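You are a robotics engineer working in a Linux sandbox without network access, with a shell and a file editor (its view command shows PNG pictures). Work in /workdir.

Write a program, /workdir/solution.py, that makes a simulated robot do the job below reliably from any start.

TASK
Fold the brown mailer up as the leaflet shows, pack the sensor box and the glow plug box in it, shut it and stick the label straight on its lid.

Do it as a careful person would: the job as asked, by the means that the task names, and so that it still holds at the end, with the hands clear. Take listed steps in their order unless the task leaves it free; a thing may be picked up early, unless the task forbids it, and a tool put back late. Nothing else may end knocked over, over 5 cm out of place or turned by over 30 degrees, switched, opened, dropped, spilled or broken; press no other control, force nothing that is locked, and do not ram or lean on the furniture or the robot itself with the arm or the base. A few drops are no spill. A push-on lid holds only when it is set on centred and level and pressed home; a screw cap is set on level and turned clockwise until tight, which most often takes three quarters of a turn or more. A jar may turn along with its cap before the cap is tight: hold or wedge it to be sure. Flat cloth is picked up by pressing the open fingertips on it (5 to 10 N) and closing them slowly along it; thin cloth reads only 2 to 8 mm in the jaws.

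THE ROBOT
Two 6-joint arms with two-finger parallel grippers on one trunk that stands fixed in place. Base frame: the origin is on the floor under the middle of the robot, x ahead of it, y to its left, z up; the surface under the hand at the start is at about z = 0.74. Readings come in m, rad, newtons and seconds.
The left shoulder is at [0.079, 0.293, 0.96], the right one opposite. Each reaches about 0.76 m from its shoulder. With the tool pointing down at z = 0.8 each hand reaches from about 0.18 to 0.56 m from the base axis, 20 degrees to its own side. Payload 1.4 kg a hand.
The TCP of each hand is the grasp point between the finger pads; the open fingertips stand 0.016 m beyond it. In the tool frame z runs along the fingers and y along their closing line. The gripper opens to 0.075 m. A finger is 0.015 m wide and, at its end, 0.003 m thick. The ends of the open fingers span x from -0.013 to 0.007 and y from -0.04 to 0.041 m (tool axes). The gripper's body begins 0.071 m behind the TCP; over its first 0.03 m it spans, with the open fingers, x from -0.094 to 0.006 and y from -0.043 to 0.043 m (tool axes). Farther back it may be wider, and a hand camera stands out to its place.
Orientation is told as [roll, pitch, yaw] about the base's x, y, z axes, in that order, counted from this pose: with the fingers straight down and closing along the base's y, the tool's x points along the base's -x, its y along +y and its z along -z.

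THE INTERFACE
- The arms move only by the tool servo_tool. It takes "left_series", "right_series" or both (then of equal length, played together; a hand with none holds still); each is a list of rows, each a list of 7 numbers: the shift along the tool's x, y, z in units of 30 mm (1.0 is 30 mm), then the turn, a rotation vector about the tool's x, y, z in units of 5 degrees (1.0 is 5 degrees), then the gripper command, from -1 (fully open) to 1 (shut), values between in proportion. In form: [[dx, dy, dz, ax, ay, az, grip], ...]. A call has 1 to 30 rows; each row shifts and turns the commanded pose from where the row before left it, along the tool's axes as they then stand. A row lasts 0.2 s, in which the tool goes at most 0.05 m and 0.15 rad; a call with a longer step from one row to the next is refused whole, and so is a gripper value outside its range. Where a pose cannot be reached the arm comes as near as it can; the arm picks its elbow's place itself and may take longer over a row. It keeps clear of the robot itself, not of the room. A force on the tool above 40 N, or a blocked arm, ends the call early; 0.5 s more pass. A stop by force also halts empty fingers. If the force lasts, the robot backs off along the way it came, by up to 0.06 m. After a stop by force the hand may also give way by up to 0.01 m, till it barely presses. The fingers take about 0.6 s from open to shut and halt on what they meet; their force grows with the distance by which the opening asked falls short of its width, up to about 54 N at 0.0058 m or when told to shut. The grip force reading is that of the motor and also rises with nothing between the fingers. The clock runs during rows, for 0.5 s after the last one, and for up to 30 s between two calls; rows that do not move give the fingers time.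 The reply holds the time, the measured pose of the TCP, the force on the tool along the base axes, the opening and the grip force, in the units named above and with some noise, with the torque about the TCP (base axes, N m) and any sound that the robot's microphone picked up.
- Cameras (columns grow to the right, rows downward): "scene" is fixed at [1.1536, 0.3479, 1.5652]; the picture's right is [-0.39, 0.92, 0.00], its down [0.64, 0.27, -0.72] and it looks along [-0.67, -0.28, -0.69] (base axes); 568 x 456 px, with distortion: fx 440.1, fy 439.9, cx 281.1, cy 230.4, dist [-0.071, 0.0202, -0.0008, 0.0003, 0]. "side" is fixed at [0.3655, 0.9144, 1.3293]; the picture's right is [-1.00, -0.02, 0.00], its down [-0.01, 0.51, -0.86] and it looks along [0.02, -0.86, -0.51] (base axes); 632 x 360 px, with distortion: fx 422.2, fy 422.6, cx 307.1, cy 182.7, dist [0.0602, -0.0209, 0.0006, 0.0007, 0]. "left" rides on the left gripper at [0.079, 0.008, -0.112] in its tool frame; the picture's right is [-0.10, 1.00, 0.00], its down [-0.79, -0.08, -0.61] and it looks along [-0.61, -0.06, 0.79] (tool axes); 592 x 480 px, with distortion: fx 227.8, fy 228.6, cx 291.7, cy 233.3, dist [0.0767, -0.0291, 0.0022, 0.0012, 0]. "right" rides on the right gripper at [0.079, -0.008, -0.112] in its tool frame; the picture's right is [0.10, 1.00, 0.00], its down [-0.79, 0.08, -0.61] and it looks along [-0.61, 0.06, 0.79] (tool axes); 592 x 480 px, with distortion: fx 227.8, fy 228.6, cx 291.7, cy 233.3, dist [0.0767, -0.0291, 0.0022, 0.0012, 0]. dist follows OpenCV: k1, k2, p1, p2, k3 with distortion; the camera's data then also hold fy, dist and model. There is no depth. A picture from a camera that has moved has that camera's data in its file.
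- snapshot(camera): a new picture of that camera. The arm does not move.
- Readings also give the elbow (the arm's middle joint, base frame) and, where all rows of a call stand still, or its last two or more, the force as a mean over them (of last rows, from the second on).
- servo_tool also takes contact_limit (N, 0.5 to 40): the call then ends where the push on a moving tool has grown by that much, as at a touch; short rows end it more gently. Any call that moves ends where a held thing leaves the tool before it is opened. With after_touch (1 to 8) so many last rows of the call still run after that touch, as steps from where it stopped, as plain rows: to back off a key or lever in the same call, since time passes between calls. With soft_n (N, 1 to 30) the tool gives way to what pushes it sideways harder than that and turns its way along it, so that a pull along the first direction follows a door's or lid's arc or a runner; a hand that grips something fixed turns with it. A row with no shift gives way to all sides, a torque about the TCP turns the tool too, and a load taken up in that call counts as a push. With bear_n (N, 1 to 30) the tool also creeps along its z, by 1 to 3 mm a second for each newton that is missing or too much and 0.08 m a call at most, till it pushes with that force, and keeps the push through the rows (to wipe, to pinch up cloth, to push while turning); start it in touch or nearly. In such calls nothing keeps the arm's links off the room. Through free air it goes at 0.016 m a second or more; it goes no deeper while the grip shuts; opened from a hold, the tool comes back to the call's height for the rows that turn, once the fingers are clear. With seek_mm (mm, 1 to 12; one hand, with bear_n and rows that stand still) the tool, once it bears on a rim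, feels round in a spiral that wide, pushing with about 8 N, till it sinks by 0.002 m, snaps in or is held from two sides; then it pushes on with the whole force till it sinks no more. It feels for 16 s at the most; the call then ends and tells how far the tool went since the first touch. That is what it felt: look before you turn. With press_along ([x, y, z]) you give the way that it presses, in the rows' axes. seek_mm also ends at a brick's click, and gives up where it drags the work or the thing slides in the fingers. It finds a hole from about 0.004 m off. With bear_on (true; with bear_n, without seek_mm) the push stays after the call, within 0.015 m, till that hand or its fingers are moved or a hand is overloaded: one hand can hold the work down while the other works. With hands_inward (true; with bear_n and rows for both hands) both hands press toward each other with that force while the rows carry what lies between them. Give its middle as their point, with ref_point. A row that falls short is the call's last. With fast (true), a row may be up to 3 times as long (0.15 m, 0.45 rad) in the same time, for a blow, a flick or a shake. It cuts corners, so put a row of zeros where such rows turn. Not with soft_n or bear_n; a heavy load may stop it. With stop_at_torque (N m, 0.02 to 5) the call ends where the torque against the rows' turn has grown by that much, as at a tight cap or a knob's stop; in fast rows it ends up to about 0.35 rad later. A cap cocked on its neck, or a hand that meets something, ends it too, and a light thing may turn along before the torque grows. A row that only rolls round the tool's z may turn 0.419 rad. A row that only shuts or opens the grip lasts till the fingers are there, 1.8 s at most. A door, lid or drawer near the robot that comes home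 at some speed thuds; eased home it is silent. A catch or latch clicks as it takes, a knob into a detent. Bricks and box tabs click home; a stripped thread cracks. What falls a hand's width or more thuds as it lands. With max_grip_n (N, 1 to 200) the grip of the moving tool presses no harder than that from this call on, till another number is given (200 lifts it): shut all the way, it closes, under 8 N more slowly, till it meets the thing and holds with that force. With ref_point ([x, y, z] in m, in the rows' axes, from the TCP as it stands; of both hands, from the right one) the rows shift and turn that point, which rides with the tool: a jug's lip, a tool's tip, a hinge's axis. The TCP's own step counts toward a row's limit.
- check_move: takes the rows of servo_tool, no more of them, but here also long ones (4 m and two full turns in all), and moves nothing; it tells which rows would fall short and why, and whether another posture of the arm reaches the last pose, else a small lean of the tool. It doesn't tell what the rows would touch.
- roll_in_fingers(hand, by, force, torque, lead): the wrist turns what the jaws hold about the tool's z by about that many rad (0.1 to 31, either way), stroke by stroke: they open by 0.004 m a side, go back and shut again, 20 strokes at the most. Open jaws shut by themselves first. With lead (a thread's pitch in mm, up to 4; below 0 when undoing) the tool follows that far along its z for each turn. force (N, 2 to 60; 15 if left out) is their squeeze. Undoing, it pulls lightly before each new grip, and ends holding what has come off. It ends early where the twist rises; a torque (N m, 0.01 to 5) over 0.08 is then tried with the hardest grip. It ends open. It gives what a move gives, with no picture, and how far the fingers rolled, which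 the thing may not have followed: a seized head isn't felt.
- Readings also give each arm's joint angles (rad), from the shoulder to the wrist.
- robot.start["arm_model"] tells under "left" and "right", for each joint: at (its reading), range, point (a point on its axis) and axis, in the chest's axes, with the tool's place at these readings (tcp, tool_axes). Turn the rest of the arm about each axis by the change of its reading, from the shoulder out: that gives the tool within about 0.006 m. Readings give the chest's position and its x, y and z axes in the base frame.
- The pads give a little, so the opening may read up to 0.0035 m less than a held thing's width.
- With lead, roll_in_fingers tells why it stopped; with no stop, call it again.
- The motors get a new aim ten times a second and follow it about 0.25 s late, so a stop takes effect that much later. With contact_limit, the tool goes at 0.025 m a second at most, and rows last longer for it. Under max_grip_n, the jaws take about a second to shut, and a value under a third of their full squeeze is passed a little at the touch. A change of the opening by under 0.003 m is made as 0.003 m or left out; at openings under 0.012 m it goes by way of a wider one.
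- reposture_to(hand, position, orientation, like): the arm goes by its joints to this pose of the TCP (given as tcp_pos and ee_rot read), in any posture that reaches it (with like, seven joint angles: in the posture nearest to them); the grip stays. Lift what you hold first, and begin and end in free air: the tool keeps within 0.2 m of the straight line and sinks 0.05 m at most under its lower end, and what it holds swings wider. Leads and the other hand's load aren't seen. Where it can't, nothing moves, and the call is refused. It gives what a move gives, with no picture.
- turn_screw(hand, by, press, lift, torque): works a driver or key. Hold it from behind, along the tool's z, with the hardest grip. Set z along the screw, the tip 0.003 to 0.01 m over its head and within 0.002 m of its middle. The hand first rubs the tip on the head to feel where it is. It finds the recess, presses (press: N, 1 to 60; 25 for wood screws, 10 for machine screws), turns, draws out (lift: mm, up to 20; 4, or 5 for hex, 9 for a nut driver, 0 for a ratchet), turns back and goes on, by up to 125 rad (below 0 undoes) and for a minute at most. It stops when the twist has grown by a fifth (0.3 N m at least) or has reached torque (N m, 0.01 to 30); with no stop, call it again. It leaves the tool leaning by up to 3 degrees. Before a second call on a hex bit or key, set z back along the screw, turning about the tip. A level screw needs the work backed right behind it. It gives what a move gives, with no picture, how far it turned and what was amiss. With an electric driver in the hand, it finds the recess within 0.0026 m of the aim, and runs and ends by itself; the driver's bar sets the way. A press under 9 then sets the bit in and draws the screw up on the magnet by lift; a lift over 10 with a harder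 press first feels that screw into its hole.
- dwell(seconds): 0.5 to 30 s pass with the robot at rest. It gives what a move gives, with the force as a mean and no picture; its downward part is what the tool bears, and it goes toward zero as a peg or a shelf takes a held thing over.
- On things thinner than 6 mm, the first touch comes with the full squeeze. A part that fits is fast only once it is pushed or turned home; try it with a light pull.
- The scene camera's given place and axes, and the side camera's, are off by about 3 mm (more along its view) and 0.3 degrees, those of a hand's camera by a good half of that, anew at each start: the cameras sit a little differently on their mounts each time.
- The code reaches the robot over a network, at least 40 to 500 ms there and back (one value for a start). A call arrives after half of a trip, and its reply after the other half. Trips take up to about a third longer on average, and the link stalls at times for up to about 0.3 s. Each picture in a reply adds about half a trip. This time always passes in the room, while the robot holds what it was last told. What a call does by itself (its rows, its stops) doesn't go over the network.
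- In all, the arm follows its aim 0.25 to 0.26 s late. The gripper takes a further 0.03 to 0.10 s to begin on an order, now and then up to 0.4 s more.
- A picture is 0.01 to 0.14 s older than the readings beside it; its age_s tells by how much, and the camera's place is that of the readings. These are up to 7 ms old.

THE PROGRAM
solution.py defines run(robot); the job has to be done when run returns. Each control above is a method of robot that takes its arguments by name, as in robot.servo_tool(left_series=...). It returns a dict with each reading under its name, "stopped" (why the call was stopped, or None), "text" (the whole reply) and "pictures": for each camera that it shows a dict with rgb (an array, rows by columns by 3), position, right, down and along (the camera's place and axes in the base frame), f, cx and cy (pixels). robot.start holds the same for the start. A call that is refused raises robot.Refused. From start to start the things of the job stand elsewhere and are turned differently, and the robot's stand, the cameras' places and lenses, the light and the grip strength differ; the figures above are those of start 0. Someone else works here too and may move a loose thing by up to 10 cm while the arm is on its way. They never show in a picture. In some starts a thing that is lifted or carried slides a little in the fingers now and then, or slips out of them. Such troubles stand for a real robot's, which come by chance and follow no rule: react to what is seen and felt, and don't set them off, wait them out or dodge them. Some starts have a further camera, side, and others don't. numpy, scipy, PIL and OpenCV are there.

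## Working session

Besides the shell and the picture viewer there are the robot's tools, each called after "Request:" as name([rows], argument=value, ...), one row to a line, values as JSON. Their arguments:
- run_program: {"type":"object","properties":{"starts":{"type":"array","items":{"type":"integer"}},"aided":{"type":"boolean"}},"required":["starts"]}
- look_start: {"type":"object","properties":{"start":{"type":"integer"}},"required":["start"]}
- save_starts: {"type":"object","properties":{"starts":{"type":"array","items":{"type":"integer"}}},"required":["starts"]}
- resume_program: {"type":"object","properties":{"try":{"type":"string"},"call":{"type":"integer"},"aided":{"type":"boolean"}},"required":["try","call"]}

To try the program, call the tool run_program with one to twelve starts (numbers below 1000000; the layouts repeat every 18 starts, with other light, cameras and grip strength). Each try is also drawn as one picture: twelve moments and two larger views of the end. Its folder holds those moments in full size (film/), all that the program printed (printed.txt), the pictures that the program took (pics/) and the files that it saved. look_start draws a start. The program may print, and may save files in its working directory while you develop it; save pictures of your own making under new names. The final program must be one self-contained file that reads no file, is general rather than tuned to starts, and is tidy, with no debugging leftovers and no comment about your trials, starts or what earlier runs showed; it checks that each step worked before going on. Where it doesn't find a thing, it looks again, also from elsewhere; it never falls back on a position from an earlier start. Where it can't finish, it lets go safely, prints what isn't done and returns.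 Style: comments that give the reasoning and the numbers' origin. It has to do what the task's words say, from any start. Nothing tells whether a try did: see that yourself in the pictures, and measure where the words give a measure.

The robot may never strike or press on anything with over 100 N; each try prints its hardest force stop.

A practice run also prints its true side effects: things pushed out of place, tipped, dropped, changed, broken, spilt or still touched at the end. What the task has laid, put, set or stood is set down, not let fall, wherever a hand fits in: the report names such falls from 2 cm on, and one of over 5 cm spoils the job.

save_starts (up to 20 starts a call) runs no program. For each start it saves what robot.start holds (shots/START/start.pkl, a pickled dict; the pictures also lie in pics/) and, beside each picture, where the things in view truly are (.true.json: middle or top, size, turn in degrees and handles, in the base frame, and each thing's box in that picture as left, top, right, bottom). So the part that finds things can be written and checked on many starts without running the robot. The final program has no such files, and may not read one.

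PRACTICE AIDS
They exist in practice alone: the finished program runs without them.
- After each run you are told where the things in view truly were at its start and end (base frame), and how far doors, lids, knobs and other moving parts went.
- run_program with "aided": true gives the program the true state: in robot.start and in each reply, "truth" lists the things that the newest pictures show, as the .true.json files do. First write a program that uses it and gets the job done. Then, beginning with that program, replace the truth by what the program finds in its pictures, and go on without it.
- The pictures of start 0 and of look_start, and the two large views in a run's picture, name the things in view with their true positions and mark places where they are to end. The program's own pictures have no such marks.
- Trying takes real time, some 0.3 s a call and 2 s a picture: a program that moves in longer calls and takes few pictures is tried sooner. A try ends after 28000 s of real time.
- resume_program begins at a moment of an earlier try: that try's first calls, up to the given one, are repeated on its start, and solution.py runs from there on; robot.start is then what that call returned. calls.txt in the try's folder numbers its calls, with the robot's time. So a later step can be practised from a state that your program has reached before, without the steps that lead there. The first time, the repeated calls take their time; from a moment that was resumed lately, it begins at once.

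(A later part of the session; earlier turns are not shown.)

```bash
cd /workdir && ls && ls src dev tmp | head -100 && wc -l src/*.py dev/*.py && cat src/60_job.py
```

```text
dev
pics
runs
shots
solution.py
src
start0
tmp
dev:
base0.py
bench.py
build.py
e1.py
e2.py
e3.py
e4.py
e5.py
e6.py
e7.py
e8.py
e9.py
fit0.py
harness.py
kin.py
lib.py
mont.py
off.py
old_rig.txt
reach.py
search.py
show.py
vis0.py
x8.py
x9.py

src:
10_base.py
20_kin.py
25_shape.py
30_mailer.py
40_vision.py
50_rig.py
60_job.py

tmp:
004_start16.pkl
004_start4.pkl
a.png
an1.py
an2.py
an3.py
an4.py
an5.py
avg.png
avg.py
b.png
b1.py
b2.py
b3.py
bench_back.pkl
bench_ears.pkl
bench_front.pkl
bench_inner.pkl
bench_turned.pkl
g1.py
lay.py
m0.png
m1.png
mont.py
r1.py
r2.py
r3.py
s1.py
s2.py
t1.py
t2.py
t3.py
t4.py
t5.py
t6.py
truth.py
    85 src/10_base.py
   101 src/20_kin.py
    58 src/25_shape.py
    90 src/30_mailer.py
   308 src/40_vision.py
   257 src/50_rig.py
   333 src/60_job.py
    57 dev/base0.py
   185 dev/bench.py
    11 dev/build.py
    23 dev/e1.py
    27 dev/e2.py
    17 dev/e3.py
    32 dev/e4.py
    26 dev/e5.py
    19 dev/e6.py
     7 dev/e7.py
     9 dev/e8.py
     9 dev/e9.py
    56 dev/fit0.py
   113 dev/harness.py
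    36 dev/kin.py
    25 dev/lib.py
    10 dev/mont.py
    38 dev/off.py
    49 dev/reach.py
    60 dev/search.py
    15 dev/show.py
    15 dev/vis0.py
    18 dev/x8.py
    15 dev/x9.py
  2104 total


# ------------------------------------------------------------------ folding
# All paths are written in mm for the mailer's right side and mirrored for its left.

TABLE_TOP = block(np.eye(4), [-1, -1, 0], [2, 1, TABLE])
HOLD_N, DRAG_N = 25.0, 12.0


def at(side, point, camera, lean=0, toward=0, width=0.0):
    """An aim in the mailer's frame; camera and toward are headings in degrees from its x."""
    flip = np.array([SIDE[side], 1, 1])
    return Aim(tool(flip * point / 1000, flip * heading(rad(camera)), lean, flip * heading(rad(toward))), width / 1000)


def on_panel(name, point, **angles):
    """Where a point of the flat blank (mm) lies in the mailer's frame, with creases at these angles."""
    point = np.array(point, float)
    while name != "floor":
        parent, hinge, axis, _ = PANELS[name]
        point = apply(about(hinge * 1000, axis * rad(angles.get(name.split()[-1], 0))), point)
        name = parent
    return point


def backed(aim, distance):
    """The aim drawn back along the fingers."""
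    return aim.moved(-distance * aim.at[:3, 2])


# Where a flat flap is taken by its edge: middle of its crease, way out, length, camera's heading, lean toward it.
EDGES = {"front": ((40, -WALL_Y), -Y, FRONT_END - WALL_Y, 0, 0),
         "tuck": ((35, TUCK_Y), Y, TUCK_END - TUCK_Y, 0, 0),
         "inner": ((INNER_X, -3), X, END_X - INNER_X, -90, 26)}


def stroke_aim(side, flap, tilt, width=75.0):
    """Open jaws astride a flat flap, tilted about the fingertip that stands behind its crease."""
    crease, out, length, camera, lean = EDGES[flap]
    pivot = np.r_[crease, CARD * 1000] - out * 0.65 * (75 - length)
    flip = np.array([SIDE[side], 1, 1])
    upright = at(side, pivot + out * width / 2 + 7 * np.sin(rad(lean)) * Z, camera, lean, camera).at
    return Aim(about(flip * pivot / 1000, rad(tilt) * np.cross(flip * out, Z)) @ upright, width / 1000), flip * pivot / 1000


def front_aim(side, angle, r, off=2.5):
    return at(side, on_panel("front", (30, -WALL_Y - r, -off), front=angle), 185, np.interp(angle, [20, 120, 165], [48, 66, 60]), -82)


def back_aim(side, angle, lid, x, y, off=3, camera=-44, lean=49, toward=48):
    return at(side, on_panel("tuck", (x, y, -off), back=angle, lid=lid, tuck=8 * (y > TUCK_Y)), camera, lean, toward)


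def front_grasp(side, wall, x=-35, lean=30, width=None):
    """Jaws across the front wall, 22 mm below its rim, the wrist leaning away from the given side."""
    aim = at(side, (x, -WALL_Y, 46), 180, lean, 180)
    return Aim(about(mm(0, -WALL_Y, 1.4), X * rad(90 - wall)) @ aim.at, width and width / 1000)


def ear_aim(side, wall, angle, lean, off=4, height=16):
    way = {"front": [(-125, 50, -35), (-105, 50, -15), (-100, 50, -15), (-95, 56, -25), (-85, 57, -12)],
           "back": [(-50, 55, 35), (-80, 55, 0), (-90, 55, -10), (-120, 50, -30), (-135, 52, -45)]}[wall]
    point = on_panel(f"right {wall} ear", (130, (WALL_Y + height) * (1 if wall == "back" else -1), -off), ear=angle, **{wall: lean})
    return at(side, point, *(np.interp(angle, [-35, 0, 45, 90, 140], column) for column in np.transpose(way)))


def roll_aim(side, x, z, lean, width, back=20, y=-10):
    """Jaws across a side wall, with the inner fingertip at x, z."""
    aim = at(side, (x, y, z), -90, np.hypot(lean, back), deg(np.arctan2(-back, lean)), width)
    across = aim.at[:3, 1]
    return aim.moved(across * np.sign(across[0]) * SIDE[side] * width / 2000)


class Job(Rig):
    def __init__(self, robot):
        super().__init__(robot)
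        self.things = {}

    def trace(self, *a, **k):
        pass

    def placed(self, aims):
        return [aim.within(self.tracker.frame) for aim in aims]

    def obstacles(self):
        return panel_blocks(self.tracker["mailer"]) + list(self.things.values()) + [TABLE_TOP]

    def go(self, hand, aim):
        self.reach(hand, aim.within(self.tracker.frame))

    def reach(self, hand, aim):
        """Travels to an aim in the base frame; an idle other hand makes way if it has to."""
        try:
            self.travel(hand, aim, self.obstacles())
        except Blocked:
            if self.arms[OTHER[hand]].push.any():
                raise
            self.park(OTHER[hand])
            self.travel(hand, aim, self.obstacles())

    def park(self, hand):
        self.travel(hand, Aim(tool([0.30, -0.33 * SIDE[hand], 0.95], -X)), self.obstacles())

    def arrive(self, hand, aim):
        """Moves there and takes out what friction leaves; returns the force that this takes."""
        self.move(hand, self.placed([aim]))
        self.drive(hand, [], limit=4, tolerance=0.0015, tries=2)
        return self.arms[hand].push[:3]

    def hold(self, hand, aim, force=HOLD_N, way=0.06 * Z):
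        """Pins the mailer down with the fingertips."""
        self.go(hand, aim.moved(way))
        trim = self.arrive(hand, aim.moved(0.008 * Z)) * [1, 1, 0]
        self.press(hand, aim, trim, force)

    def press(self, hand, aim, trim, force):
        """Down by position first: force alone would bend the soft wrist and slide the tips."""
        down, = self.placed([aim])
        self.move(hand, [down.moved(-0.006 * Z).pushing(trim), down.pushing(-force * Z)], 0.06)

    def let_go(self, hand, *way):
        here = Aim(self.goal(hand))
        self.move(hand, [here, here.moved(0.01 * Z)] + [here.moved(self.tracker.frame[:3, :3] @ step) for step in way], 0.12)

    def ease(self, hand, aims, slack):
        """Goes back with a springy flap: the force is gone by the aim numbered slack."""
        force = self.arms[hand].push[:3]
        self.move(hand, [aim.pushing(force * max(0, 1 - (i + 1) / slack)) for i, aim in enumerate(aims)], 0.12)

    def drag(self, place):
        """Slides the mailer to x, y, yaw under a fingertip of each hand."""
        state = self.tracker["mailer"].copy()
        change = np.r_[place[:2] - state[:2], wrap(place[2] - state[2])]
        frames = np.array([pose([*p[:2], TABLE], turn(Z * p[2])) for p in state[:3] + np.linspace(0, 1, 7)[:, None] * change])
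        poses = panel_poses(state)
        flat = [name for name in NAMES if poses[name][2, 2] > 0.999]
        standing = panel_blocks(state, [name for name in NAMES if name not in flat])
        spots = [np.r_[np.mean([PANELS[name][3].min(0), PANELS[name][3].max(0)], 0) + [dx, 0], CARD]
                 for name in flat if "top" not in name for dx in ((0,) if " " in name else (-0.055, 0, 0.055))]
        options = {hand: [] for hand in HANDS}
        for hand in HANDS:
            chain = self.chains[hand]
            for spot in spots:
                point = apply(frames[3], spot)
                home = (chain.point[0] - point) * [1, 1, 0]
                for camera, lean, toward in [(camera, *way) for camera in (0, 60, -60)
                                             for way in ((0, home), (25, home), (25, -SIDE[hand] * Y))]:
                    path = frames @ inverse(frames[3]) @ tool(point, turn(Z * rad(camera)) @ home, lean, toward)
                    q = chain.angles(path)
                    if chain.margin(q).min() > 0.15:
                        balls = arm_balls(chain, q, 0)
                        room = min(clearance(balls, [BEAM, *self.things.values()]).min(), clearance((balls[0][0], balls[1]), standing))
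                        options[hand].append((min(chain.margin(q).min() / 0.4, room / 0.025), path, balls))
        best = (0.4, None)
        for left in options["left"]:
            for right in options["right"]:
                score = min(left[0], right[0], gap(left[1][0], right[1][0])[0] / 0.15)
                if score > best[0]:
                    score = min(score, apart(left[2], right[2]).min() / 0.05)
                    best = max(best, (score, (left[1], right[1])), key=lambda option: option[0])
        if best[1] is None:
            raise Failed("the hands cannot slide the mailer where it is needed")
        paths = dict(zip(HANDS, best[1]))
        for hand in HANDS:
            self.reach(hand, Aim(shifted(paths[hand][0], 0.04 * Z), 0))
        self.move_both({hand: [Aim(shifted(path[0], 0.008 * Z)), Aim(path[0], force=-DRAG_N * Z)] for hand, path in paths.items()}, 0.08)
        # The table's friction, about 0.4 of the push, is made up for ahead of time.
        self.move_both({hand: [Aim(B, force=DRAG_N * (0.4 * unit((B - A)[:3, 3]) - Z)) for A, B in zip(path, path[1:])]
                        for hand, path in paths.items()}, 0.08)
        for _ in range(3):
            if max(np.linalg.norm(self.behind(hand)[:2]) for hand in HANDS) > 0.008:
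                self.move_both({hand: [Aim(path[-1], force=self.arms[hand].push[:3] + 0.7 * self.correction(hand, np.array([X, Y])))]
                                for hand, path in paths.items()})
        self.trace("dragged")
        ends = {hand: Aim(pose(self.tip(hand)[:3, 3], self.goal(hand)[:3, :3])) for hand in HANDS}
        self.move_both({hand: [end.pushing(-DRAG_N * Z), end, end.moved(0.05 * Z)] for hand, end in ends.items()}, 0.1)
        self.tracker.expect_place(place, 0.015, rad(6))

    def bring(self, place):
        for _ in range(6):
            now = self.tracker["mailer"][:3]
            change = np.r_[place[:2] - now[:2], wrap(place[2] - now[2])]
            if np.linalg.norm(change[:2]) < 0.012 and abs(change[2]) < rad(4):
                return
            self.drag(now + change / max(1, abs(change[2]) / rad(65)))
            self.look()

    def stroke(self, hand, flap, tilt=40):
        """Lifts a flat flap's edge off the table."""
        def pressing(angle, width, newtons):
            aim, pivot = stroke_aim(hand, flap, angle, width)
            force = -newtons * (Z + np.array([SIDE[hand], 1, 1]) * EDGES[flap][1] * (0.04 + angle / 400))
            return Aim(aim.at, aim.width, force, np.cross(pivot - aim.at[:3, 3], force))

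        flat, _ = stroke_aim(hand, flap, -2)
        self.go(hand, flat.moved(0.04 * Z))
        trim = self.arrive(hand, flat.moved(0.008 * Z)) * [1, 1, 0]
        self.press(hand, flat, trim, 22)
        self.trace("down", 90)
        # The jaws shut no farther than the flap is long, or the hind finger would slide onto it.
        length = EDGES[flap][2]
        self.grip(hand, (length + 1) / 1000, max_grip_n=9)
        width = 1000 * self.width(hand)
        self.trace("gripped")
        aims = [pressing(a, width, 25) for a in np.linspace(-2, tilt, 8)]
        for i, aim in enumerate(aims):
            aim.width = (length - 4) / 1000 if i > 1 else None
        self.move(hand, self.placed(aims[1:]), 0.06)
        self.trace("stroked", 90)
        self.move(hand, self.placed([pressing(tilt, 75, 10)]), max_grip_n=200)
        self.move(hand, self.placed([stroke_aim(hand, flap, a)[0].moved(z * Z) for a, z in ((tilt, 0.008), (tilt / 2, 0.04))]), 0.1)
        self.trace("free", 90)

    def raise_back(self, side):
        self.hold(OTHER[side], at(side, *self.BACK_HOLDER))
        first = back_aim(side, 0, 0, 80, 290, 3)
        self.go(side, first.moved(0.05 * Z))
        self.arrive(side, first)
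        self.trace("at corner", 120)
        for part in ([(0, 0, 65, 274, 3)], [(4, 3, 64, 272), (10, 8, 66, 262)], [(18, 12, 68, 212)], [(30, 14, 68, 210), (45, 17, 68, 203)], [(55, 16, 66, 180, 3, -55, 52, 56), (70, 12, 64, 152, 3, -70, 52, 65)],
                     [(90, 3, 60, 126, 3, -75, 46, 68)], [(115, 0, 50, 112, 3, -70, 38, 70)], [(140, 0, 45, 108, 3, -60, 32, 70)],
                     [(158, 0, 45, 105, 3, -60, 30, 70)]):
            self.drive(side, self.placed([back_aim(side, *p) for p in part]), tries=0 if part[0][0] < 150 else 2, limit=10)
            self.trace("back", 120)
        self.robot.dwell(seconds=28)
        self.trace("peak", 120)
        out = [back_aim(side, a, 0, 50, 108, 3, -70, lean, 70) for a, lean in ((140, 32), (115, 38), (95, 46), (78, 50))]
        self.ease(side, self.placed(out + [backed(out[-1], 0.04)]), 3)
        self.let_go(OTHER[side], mm(0, -40, 40))
        self.trace("free", 120)

    def raise_front(self, side):
        self.park(side)
        self.hold(OTHER[side], at(side, (0, 22, 2.8), 180, 8, -175), way=mm(0, -35, 30))
        wall = self.tracker.angle("front")
        first = front_aim(side, 0, 80).moved(0.005 * Z)
        self.go(side, first.moved(0.05 * Z))
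        self.arrive(side, first)
        self.trace("at edge", 80)
        for part in ([(wall - 6, 60)], [(25, 56), (45, 52)], [(70, 50), (90, 50)], [(115, 50), (140, 48)], [(156, 46)]):
            self.drive(side, self.placed([front_aim(side, *p) for p in part]), tries=0 if part[-1][0] < 150 else 2, limit=10)
            self.trace("front", 80)
        self.robot.dwell(seconds=28)
        self.trace("peak", 80)
        self.ease(side, self.placed([front_aim(side, a, 46) for a in (140, 115, 95, 78)] + [backed(front_aim(side, 78, 46), 0.03)]), 3)
        self.let_go(OTHER[side], mm(0, -25, 30), mm(0, -50, 85))
        self.trace("free", 80)

    def carry(self, place, hand="left"):
        """Takes the mailer by its front wall and sets it down at x, y, yaw."""
        wall = self.tracker.angle("front")
        grasp = at(hand, on_panel("front", (45, -FRONT_END + 20, 1.4), front=wall), 0, 90 - wall, -90, 30)
        self.park(OTHER[hand])
        self.go(hand, backed(grasp, 0.05))
        self.arrive(hand, backed(grasp, 0.025))
        self.arrive(hand, grasp)
        self.grip(hand, 0)
        self.trace("gripped", 60)
        grasp = Aim(grasp.at)
        state = self.tracker["mailer"][:3].copy()
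        change = np.r_[place[:2] - state[:2], wrap(place[2] - state[2])]
        frames = [pose([*p[:2], TABLE], turn(Z * p[2])) for p in state + np.linspace(0, 1, 7)[:, None] * change]
        self.move(hand, [grasp.moved(0.012 * Z).within(frame) for frame in frames], 0.06)
        self.trace("carried", 60)
        self.tracker.expect_place(place, 0.004, rad(2))
        self.arrive(hand, grasp)
        self.grip(hand, 0.03)
        self.move(hand, self.placed([backed(grasp, 0.05)]))

    def hold_front(self, side):
        """The other hand takes the front wall, holds it upright and presses the mailer down with it."""
        hand = OTHER[side]
        grasp = front_grasp(side, self.tracker.angle("front"), width=30)
        self.go(hand, backed(grasp, 0.05))
        self.arrive(hand, backed(grasp, 0.028))
        self.arrive(hand, grasp)
        self.grip(hand, 0)
        upright, = self.placed([front_grasp(side, 90)])
        self.move(hand, [upright, upright.pushing(-20 * Z)], 0.06)
        self.tracker.expect("front", 90, 3)

    def free_front(self, hand):
        here = Aim(self.goal(hand))
        self.move(hand, [here], 0.1)
        self.grip(hand, 0.03)
        self.move(hand, [backed(here, 0.05)])

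    BACK_HOLDER = ((0, -32, 2.8), -15, 49, -110)

    def fold_ear(self, side, wall):
        lean, now = self.tracker.angle(wall), self.tracker.angle(f"{side} {wall} ear")
        first = ear_aim(side, wall, now, lean, 18, 26)
        self.go(side, backed(first, 0.05))
        self.arrive(side, first)
        self.trace("at ear", 100)
        # Beyond 90 degrees the push bends the wall outward, so the finger slides down the ear meanwhile.
        for part in ((now, 10, 50), (75, 100), (125, 146)):
            self.drive(side, self.placed([ear_aim(side, wall, a, min(90, lean + 6 * (a > 0)), 4, np.interp(a, [70, 130], [26, 12]))
                                          for a in part]), limit=8, tries=2 * (part[-1] == 146))
            self.trace("ear", 100)
        self.robot.dwell(seconds=8)
        out = [ear_aim(side, wall, a, lean, 4, 14) for a in (120, 95, 68)]
        self.ease(side, self.placed(out + [backed(out[-1], 0.04)]), 3)
        self.trace("free", 100)

    def right_wall(self, side, wall):
        """Pulls a wall upright by its ear."""
        way = 1 if wall == "back" else -1
        lean = self.tracker.angle(wall)
        point = on_panel(f"right {wall} ear", (122, way * 96, 1.4), ear=90, **{wall: lean})
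        grasp = at(side, point, -90, 30, -90, 30)
        upright = Aim(about(mm(0, way * WALL_Y, 1.4), way * X * rad(96 - lean)) @ grasp.at)
        self.go(side, backed(grasp, 0.045))
        self.arrive(side, grasp)
        self.grip(side, 0)
        self.drive(side, self.placed([upright]), limit=5, tries=1)
        self.trace("righted", 0)
        here = Aim(self.goal(side), 0.03)
        self.move(side, [here, backed(here, 0.045)])

    def roll_wall(self, side):
        first = roll_aim(side, 245, 5, 50, 0, 10)
        self.go(side, first.moved(0.04 * Z))
        self.arrive(side, first)
        for part in ([(210, 5, 50, 0, 10), (182, 22, 50, 0, 10)], [(160, 55, 48, 0, 10), (130, 85, 45, 10, 10)], [(100, 95, 45, 50, 10), (75, 98, 45, 60, 12)],
                     [(52, 90, 40, 62, 14)], [(46, 70, 25, 58, 18)], [(52, 52, 12, 52, 18)], [(60, 38, 6, 40, 18)], [(76, 30, 0, 22, 18)]):
            self.drive(side, self.placed([roll_aim(side, *p) for p in part]), tries=0)
            self.trace("roll", 0)
        self.grip(side, 0)
        self.trace("pinch", 0)
        here = Aim(self.goal(side), 0.035)
        self.move(side, [here, backed(here, 0.06)])
        self.trace("free", 0)
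```

```bash
cd /workdir && cat src/50_rig.py
```

```text
# ------------------------------------------------------------------ moving the arms

FULL_OPENING = 0.075
ROWS_PER_CALL, ROW_TIME = 30, 0.2
# Ways round things, shortest first: how far the hand rises, draws back toward its shoulder and steps aside.
DETOURS = sorted(((rise, back, aside) for rise in (0, 0.04, 0.1, 0.18, 0.25) for back in (0, 0.05, 0.11)
                  for aside in (0, 0.06, 0.14)), key=lambda way: np.dot(way, [1, 1.2, 1.4]))
# Friction keeps each joint this far behind its aim (rad), so the aim is led by as much.
LAG = np.array([0.003, 0.012, 0.010, 0.006, 0.006, 0.006])
# N m per rad between a joint and its aim, from pressing on the table and reading the force.
STIFFNESS = np.array([80.0, 80.0, 80.0, 10.0, 10.0, 10.0])
# Rad per N m between a motor and its link: pressed on the table, the tips read 3 to 8 mm too low.
FLEX = np.array([0.0005, 0.0007, 0.0005, 0.008, 0.010, 0.010])


def tool(point, to_camera, lean=0.0, toward=None):
    """A fingertip pose. Upright, the fingers point down and the camera stands out along to_camera;
    from there the wrist is leant by `lean` degrees toward the level direction `toward`."""
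    x = unit([to_camera[0], to_camera[1], 0])
    R = np.array([x, np.cross(-Z, x), -Z]).T
    if lean:
        R = turn(rad(lean) * np.cross(Z, unit(x if toward is None else toward))) @ R
    return pose(point, R)


class Aim:
    """A waypoint: the fingertips' pose, the opening (None keeps it), and the force and torque
    that they are to put on the work there."""

    def __init__(self, at, width=None, force=(0, 0, 0), torque=(0, 0, 0)):
        self.at, self.width, self.push = at, width, np.r_[force, torque].astype(float)

    def within(self, frame):
        R = frame[:3, :3]
        return Aim(frame @ self.at, self.width, R @ self.push[:3], R @ self.push[3:])

    def moved(self, d):
        return Aim(shifted(self.at, d), self.width)

    def pushing(self, force):
        return Aim(self.at, self.width, force)


class Arm:
    """What is known of one arm's command; the rows of servo_tool are steps from the last one."""

    def __init__(self, chain, joints):
        self.chain, self.width = chain, FULL_OPENING
        self.restart(joints)

    def restart(self, joints):
        self.q = joints.copy()              # where the joints are meant to be
        self.push = np.zeros(6)
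        self.lead = np.zeros(6)             # against friction
        self.late = False
        self.aim = self.chain.tip(joints)   # the pose that the robot has been given

    @property
    def knot(self):
        return np.r_[self.q, self.push, self.width]

    def wound(self, knot):
        """The joint aims that make the soft joints deliver a knot's force."""
        return knot[:6] + self.chain.jacobian(knot[:6]).T @ knot[6:12] * (1 / STIFFNESS + FLEX)

    def bend(self):
        """How much farther the motors have turned than the links, under the present force."""
        return self.chain.jacobian(self.q).T @ self.push * FLEX

    def row(self, knot):
        """The row that leads to a knot of a path: six joint positions, force, torque and opening."""
        self.lead = np.clip(self.lead + 2 * (knot[:6] - self.q), -LAG, LAG)
        self.q, self.push, self.width = knot[:6], knot[6:12], knot[12]
        aim = self.chain.tip(np.clip(self.wound(knot) + self.lead, *(self.chain.range + [0.004, -0.004]).T))
        # A row may not be longer than 0.05 m and 0.15 rad; what is left over goes into the next.
        length = max(np.divide(gap(self.aim @ inverse(TIP), aim @ inverse(TIP)), [0.045, 0.14]))
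        self.late = length > 1
        aim = between(self.aim, aim, 1 / length) if self.late else aim
        step = TIP @ inverse(self.aim) @ aim @ inverse(TIP)
        self.aim = aim
        grip = np.clip(1 - 2 * self.width / FULL_OPENING, -1, 1)
        return [*(step[:3, 3] / 0.03).tolist(), *(deg(turn_of(step[:3, :3])) / 5).tolist(), float(grip)]


class Rig:
    """The robot, moved in true base-frame poses of the fingertips."""

    def __init__(self, robot):
        self.robot, self.reading = robot, robot.start
        chest = np.array(self.reading["chest position"])
        self.chains = {hand: Chain(self.reading["arm_model"][hand], chest) for hand in HANDS}
        self.arms = {hand: Arm(self.chains[hand], self.joints(hand)) for hand in HANDS}
        self.tracker = Tracker(self.chains)
        self.fixed_cameras = [c for c in ("scene", "side") if c in robot.start["pictures"]]

    def joints(self, hand):
        return np.array(self.reading[hand + "_joint angles"])[JOINTS]

    def width(self, hand):
        return self.reading[hand + "_gripper_width"]

    def force(self, hand):
        return np.array(self.reading[hand + "_contact_force"])

    def tip(self, hand):
        """Where the fingertips are."""
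        return self.chains[hand].tip(self.joints(hand) - self.arms[hand].bend(), self.tracker[hand])

    def goal(self, hand):
        """Where they were last sent."""
        return self.chains[hand].tip(self.arms[hand].q, self.tracker[hand])

    def behind(self, hand):
        return (self.goal(hand) - self.tip(hand))[:3, 3]

    def view(self, camera, picture=None):
        picture = picture or self.robot.snapshot(camera=camera)["pictures"][camera]
        view = View(camera, picture, {hand: self.joints(hand) for hand in HANDS})
        self.tracker.place(view)
        return view

    def plan(self, hand, aims, speed):
        """Knots, a row apart, along straight lines through the aims."""
        arm, error = self.arms[hand], self.tracker[hand]
        knot, last, path = arm.knot, self.goal(hand), []
        for aim in aims:
            start, end = knot[6:], np.r_[aim.push, knot[12] if aim.width is None else aim.width]
            change = end - start
            distance, angle = gap(last, aim.at)
            distance = max(distance, np.linalg.norm(change[:3]) / 700)   # the arm gives about 700 N/m
            angle += 0.02 * np.linalg.norm(change[:3])                   # and the wrist up to 0.02 rad/N
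            rows = max(distance / (speed * ROW_TIME), angle / min(0.11, speed * ROW_TIME * 8), abs(change[6]) / 0.025)
            rows = max(1, int(np.ceil(rows - 1e-6)))
            for i in range(1, rows + 1):
                q = arm.chain.solve(between(last, aim.at, i / rows), error)
                if arm.chain.margin(q) < 0:
                    raise Failed(f"the {hand} hand cannot reach where it has to go")
                knot = np.r_[q, start + change * i / rows]
                path.append(knot)
            last = aim.at
        return path

    def balls(self, hand, q=None, width=None):
        """Balls that fill an arm where it is meant to be, or at other joint readings."""
        arm, error = self.arms[hand], self.tracker[hand]
        q = (arm.q if q is None else q) + arm.chain.offsets(arm.q, error)
        centres, radii = arm_balls(arm.chain, q, arm.width if width is None else width)
        return apply(arm.chain.foot(error), centres), radii

    def check_room(self, paths):
        balls = {hand: self.balls(hand, paths[hand][:, :6], paths[hand][:, 12].max()) if hand in paths
                 else self.balls(hand) for hand in HANDS}
        # The robot itself judges the poses that it is given, which lie up to 9 cm beyond a pressing hand.
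        given = [arm_balls(self.chains[hand], np.array([self.arms[hand].wound(knot) for knot in path]), path[:, 12].max())
                 for hand, path in paths.items()]
        if apart(*balls.values()).min() < 0.006 or min(clearance(b, [BEAM]).min() for b in [*balls.values(), *given]) < 0.002:
            raise Failed("the arm would touch the robot")

    def play(self, paths, **options):
        """Runs joint paths of one or both arms together; the shorter one is stretched."""
        count = max(len(path) for path in paths.values())
        for hand, path in paths.items():
            knots = np.vstack([self.arms[hand].knot, path])
            at = np.linspace(0, len(path), count + 1)[1:]
            paths[hand] = np.array([np.interp(at, np.arange(len(knots)), column) for column in knots.T]).T
        self.check_room(paths)
        rows = {hand: [self.arms[hand].row(knot) for knot in path] for hand, path in paths.items()}
        while any(self.arms[hand].late for hand in paths):
            count += 1
            for hand, path in paths.items():
                rows[hand].append(self.arms[hand].row(path[-1]))
        for first in range(0, count, ROWS_PER_CALL):
            series = {hand + "_series": rows[hand][first:first + ROWS_PER_CALL] for hand in paths}
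            self.reading = self.robot.servo_tool(**series, **options)
            short = [hand for hand in paths if any(key.startswith(hand + " hand out of reach") for key in self.reading)]
            if self.reading["stopped"] or short:
                # The robot has dropped the old command and goes on from where the arm stands.
                holds = {hand: [self.arms[hand].knot] for hand in HANDS if hand not in paths and self.arms[hand].push.any()}
                for hand in HANDS if self.reading["stopped"] else paths:
                    self.arms[hand].restart(self.joints(hand))
                if holds and self.reading["stopped"]:
                    self.play({hand: path * 3 for hand, path in holds.items()})
                return False
        return True

    def move(self, hand, aims, speed=0.15, **options):
        return self.move_both({hand: aims}, speed, **options)

    def move_both(self, ways, speed=0.15, **options):
        return self.play({hand: self.plan(hand, aims, speed) for hand, aims in ways.items()}, **options)

    def grip(self, hand, width, **options):
        self.play({hand: [np.r_[self.arms[hand].knot[:12], width]]}, **options)

    def correction(self, hand, axes):
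        """The change of force, along the given axes, that would bring the fingertips to their goal."""
        J = self.chains[hand].jacobian(self.arms[hand].q)[:3]
        give = axes @ (J * (1 / STIFFNESS + FLEX)) @ J.T @ axes.T
        return np.linalg.solve(give, axes @ self.behind(hand)) @ axes

    def drive(self, hand, aims, step=0.014, axes=(X, Y, Z), limit=16.0, tolerance=0.003, tries=3, **options):
        """Follows a path against a load; tells whether the hand got to its end. The arm gives
        3 to 7 mm a newton, so after each short step the force is raised by what it fell behind."""
        arm, axes = self.arms[hand], np.array(axes)
        stops, last, width = [], self.goal(hand), arm.width
        for aim in aims:
            n = max(1, int(np.ceil(np.dot(gap(last, aim.at), [1, 0.05]) / step - 0.3)))
            new = width if aim.width is None else aim.width
            stops += [Aim(between(last, aim.at, t), width + t * (new - width)) for t in np.arange(1, n + 1) / n]
            last, width = aim.at, new
        for i, stop in enumerate(stops + (stops[-1:] or [Aim(last)]) * tries):
            if i >= len(stops) and np.linalg.norm(axes @ self.behind(hand)) < tolerance:
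                return True
            force = arm.push[:3] + 0.9 * self.correction(hand, axes)
            if not self.move(hand, [stop.pushing(force * min(1, limit / (np.linalg.norm(force) + 1e-9)))], 0.1, **options):
                return False
        return np.linalg.norm(axes @ self.behind(hand)) < 2 * tolerance

    def travel(self, hand, aim, obstacles, room=0.015):
        """Goes through free air, joint by joint, by the first of some detours that keeps clear."""
        arm, chain, error = self.arms[hand], self.chains[hand], self.tracker[hand]
        width = arm.width if aim.width is None else aim.width
        ends = self.goal(hand), aim.at
        last = chain.solve(aim.at, error)
        if chain.margin(last) < 0:
            raise Failed(f"the {hand} hand cannot reach where it has to go")
        other, best = self.balls(OTHER[hand]), (-room, None)
        for rise, back, aside in DETOURS:
            level = max(T[2, 3] for T in ends) + rise
            stops = [chain.solve(shifted(T, Z * (level - T[2, 3]) - SIDE[hand] * aside * Y
                                         + back * unit((chain.point[0] - T[:3, 3]) * [1, 1, 0])), error)
                     for T in ends if rise or back or aside]
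            stops = [arm.q] + [np.clip(q, *(chain.range + [0.05, -0.05]).T) for q in stops if not np.isnan(q).any()] + [last]
            q = np.vstack([np.linspace(a, b, self._rows(chain, a, b) + 1)[1:] for a, b in zip(stops, stops[1:])])
            balls = self.balls(hand, np.vstack([arm.q, q]), max(width, arm.width))
            to_robot = np.minimum(clearance(balls, [BEAM]), apart(balls, other) - 0.012)
            if to_robot[1:].min() < 0.003:
                continue
            # Near its ends a way may be as tight as the ends themselves are.
            gaps = np.minimum(clearance(balls, obstacles), to_robot)
            slack = 0.002 * np.arange(len(gaps)) - 0.004
            allowed = np.minimum(room, np.minimum(gaps[0] + slack, gaps[-1] + slack[::-1]))
            best = max(best, ((gaps - allowed).min(), q), key=lambda pair: pair[0])
            if best[0] >= 0:
                break
        q = best[1]
        if q is None:
            raise Blocked(f"the {hand} hand finds no free way")
        return self.play({hand: np.c_[q, np.zeros((len(q), 6)), np.linspace(arm.width, width, len(q) + 1)[1:]]})

    @staticmethod
    def _rows(chain, a, b):
        """Rows for a move between two joint positions, at 0.2 m and 0.6 rad a second at most."""
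        poses = chain.tip(np.linspace(a, b, 7))
        return 1 + int(6 * max(max(np.divide(gap(A, B), [0.04, 0.12])) for A, B in zip(poses, poses[1:])))
```

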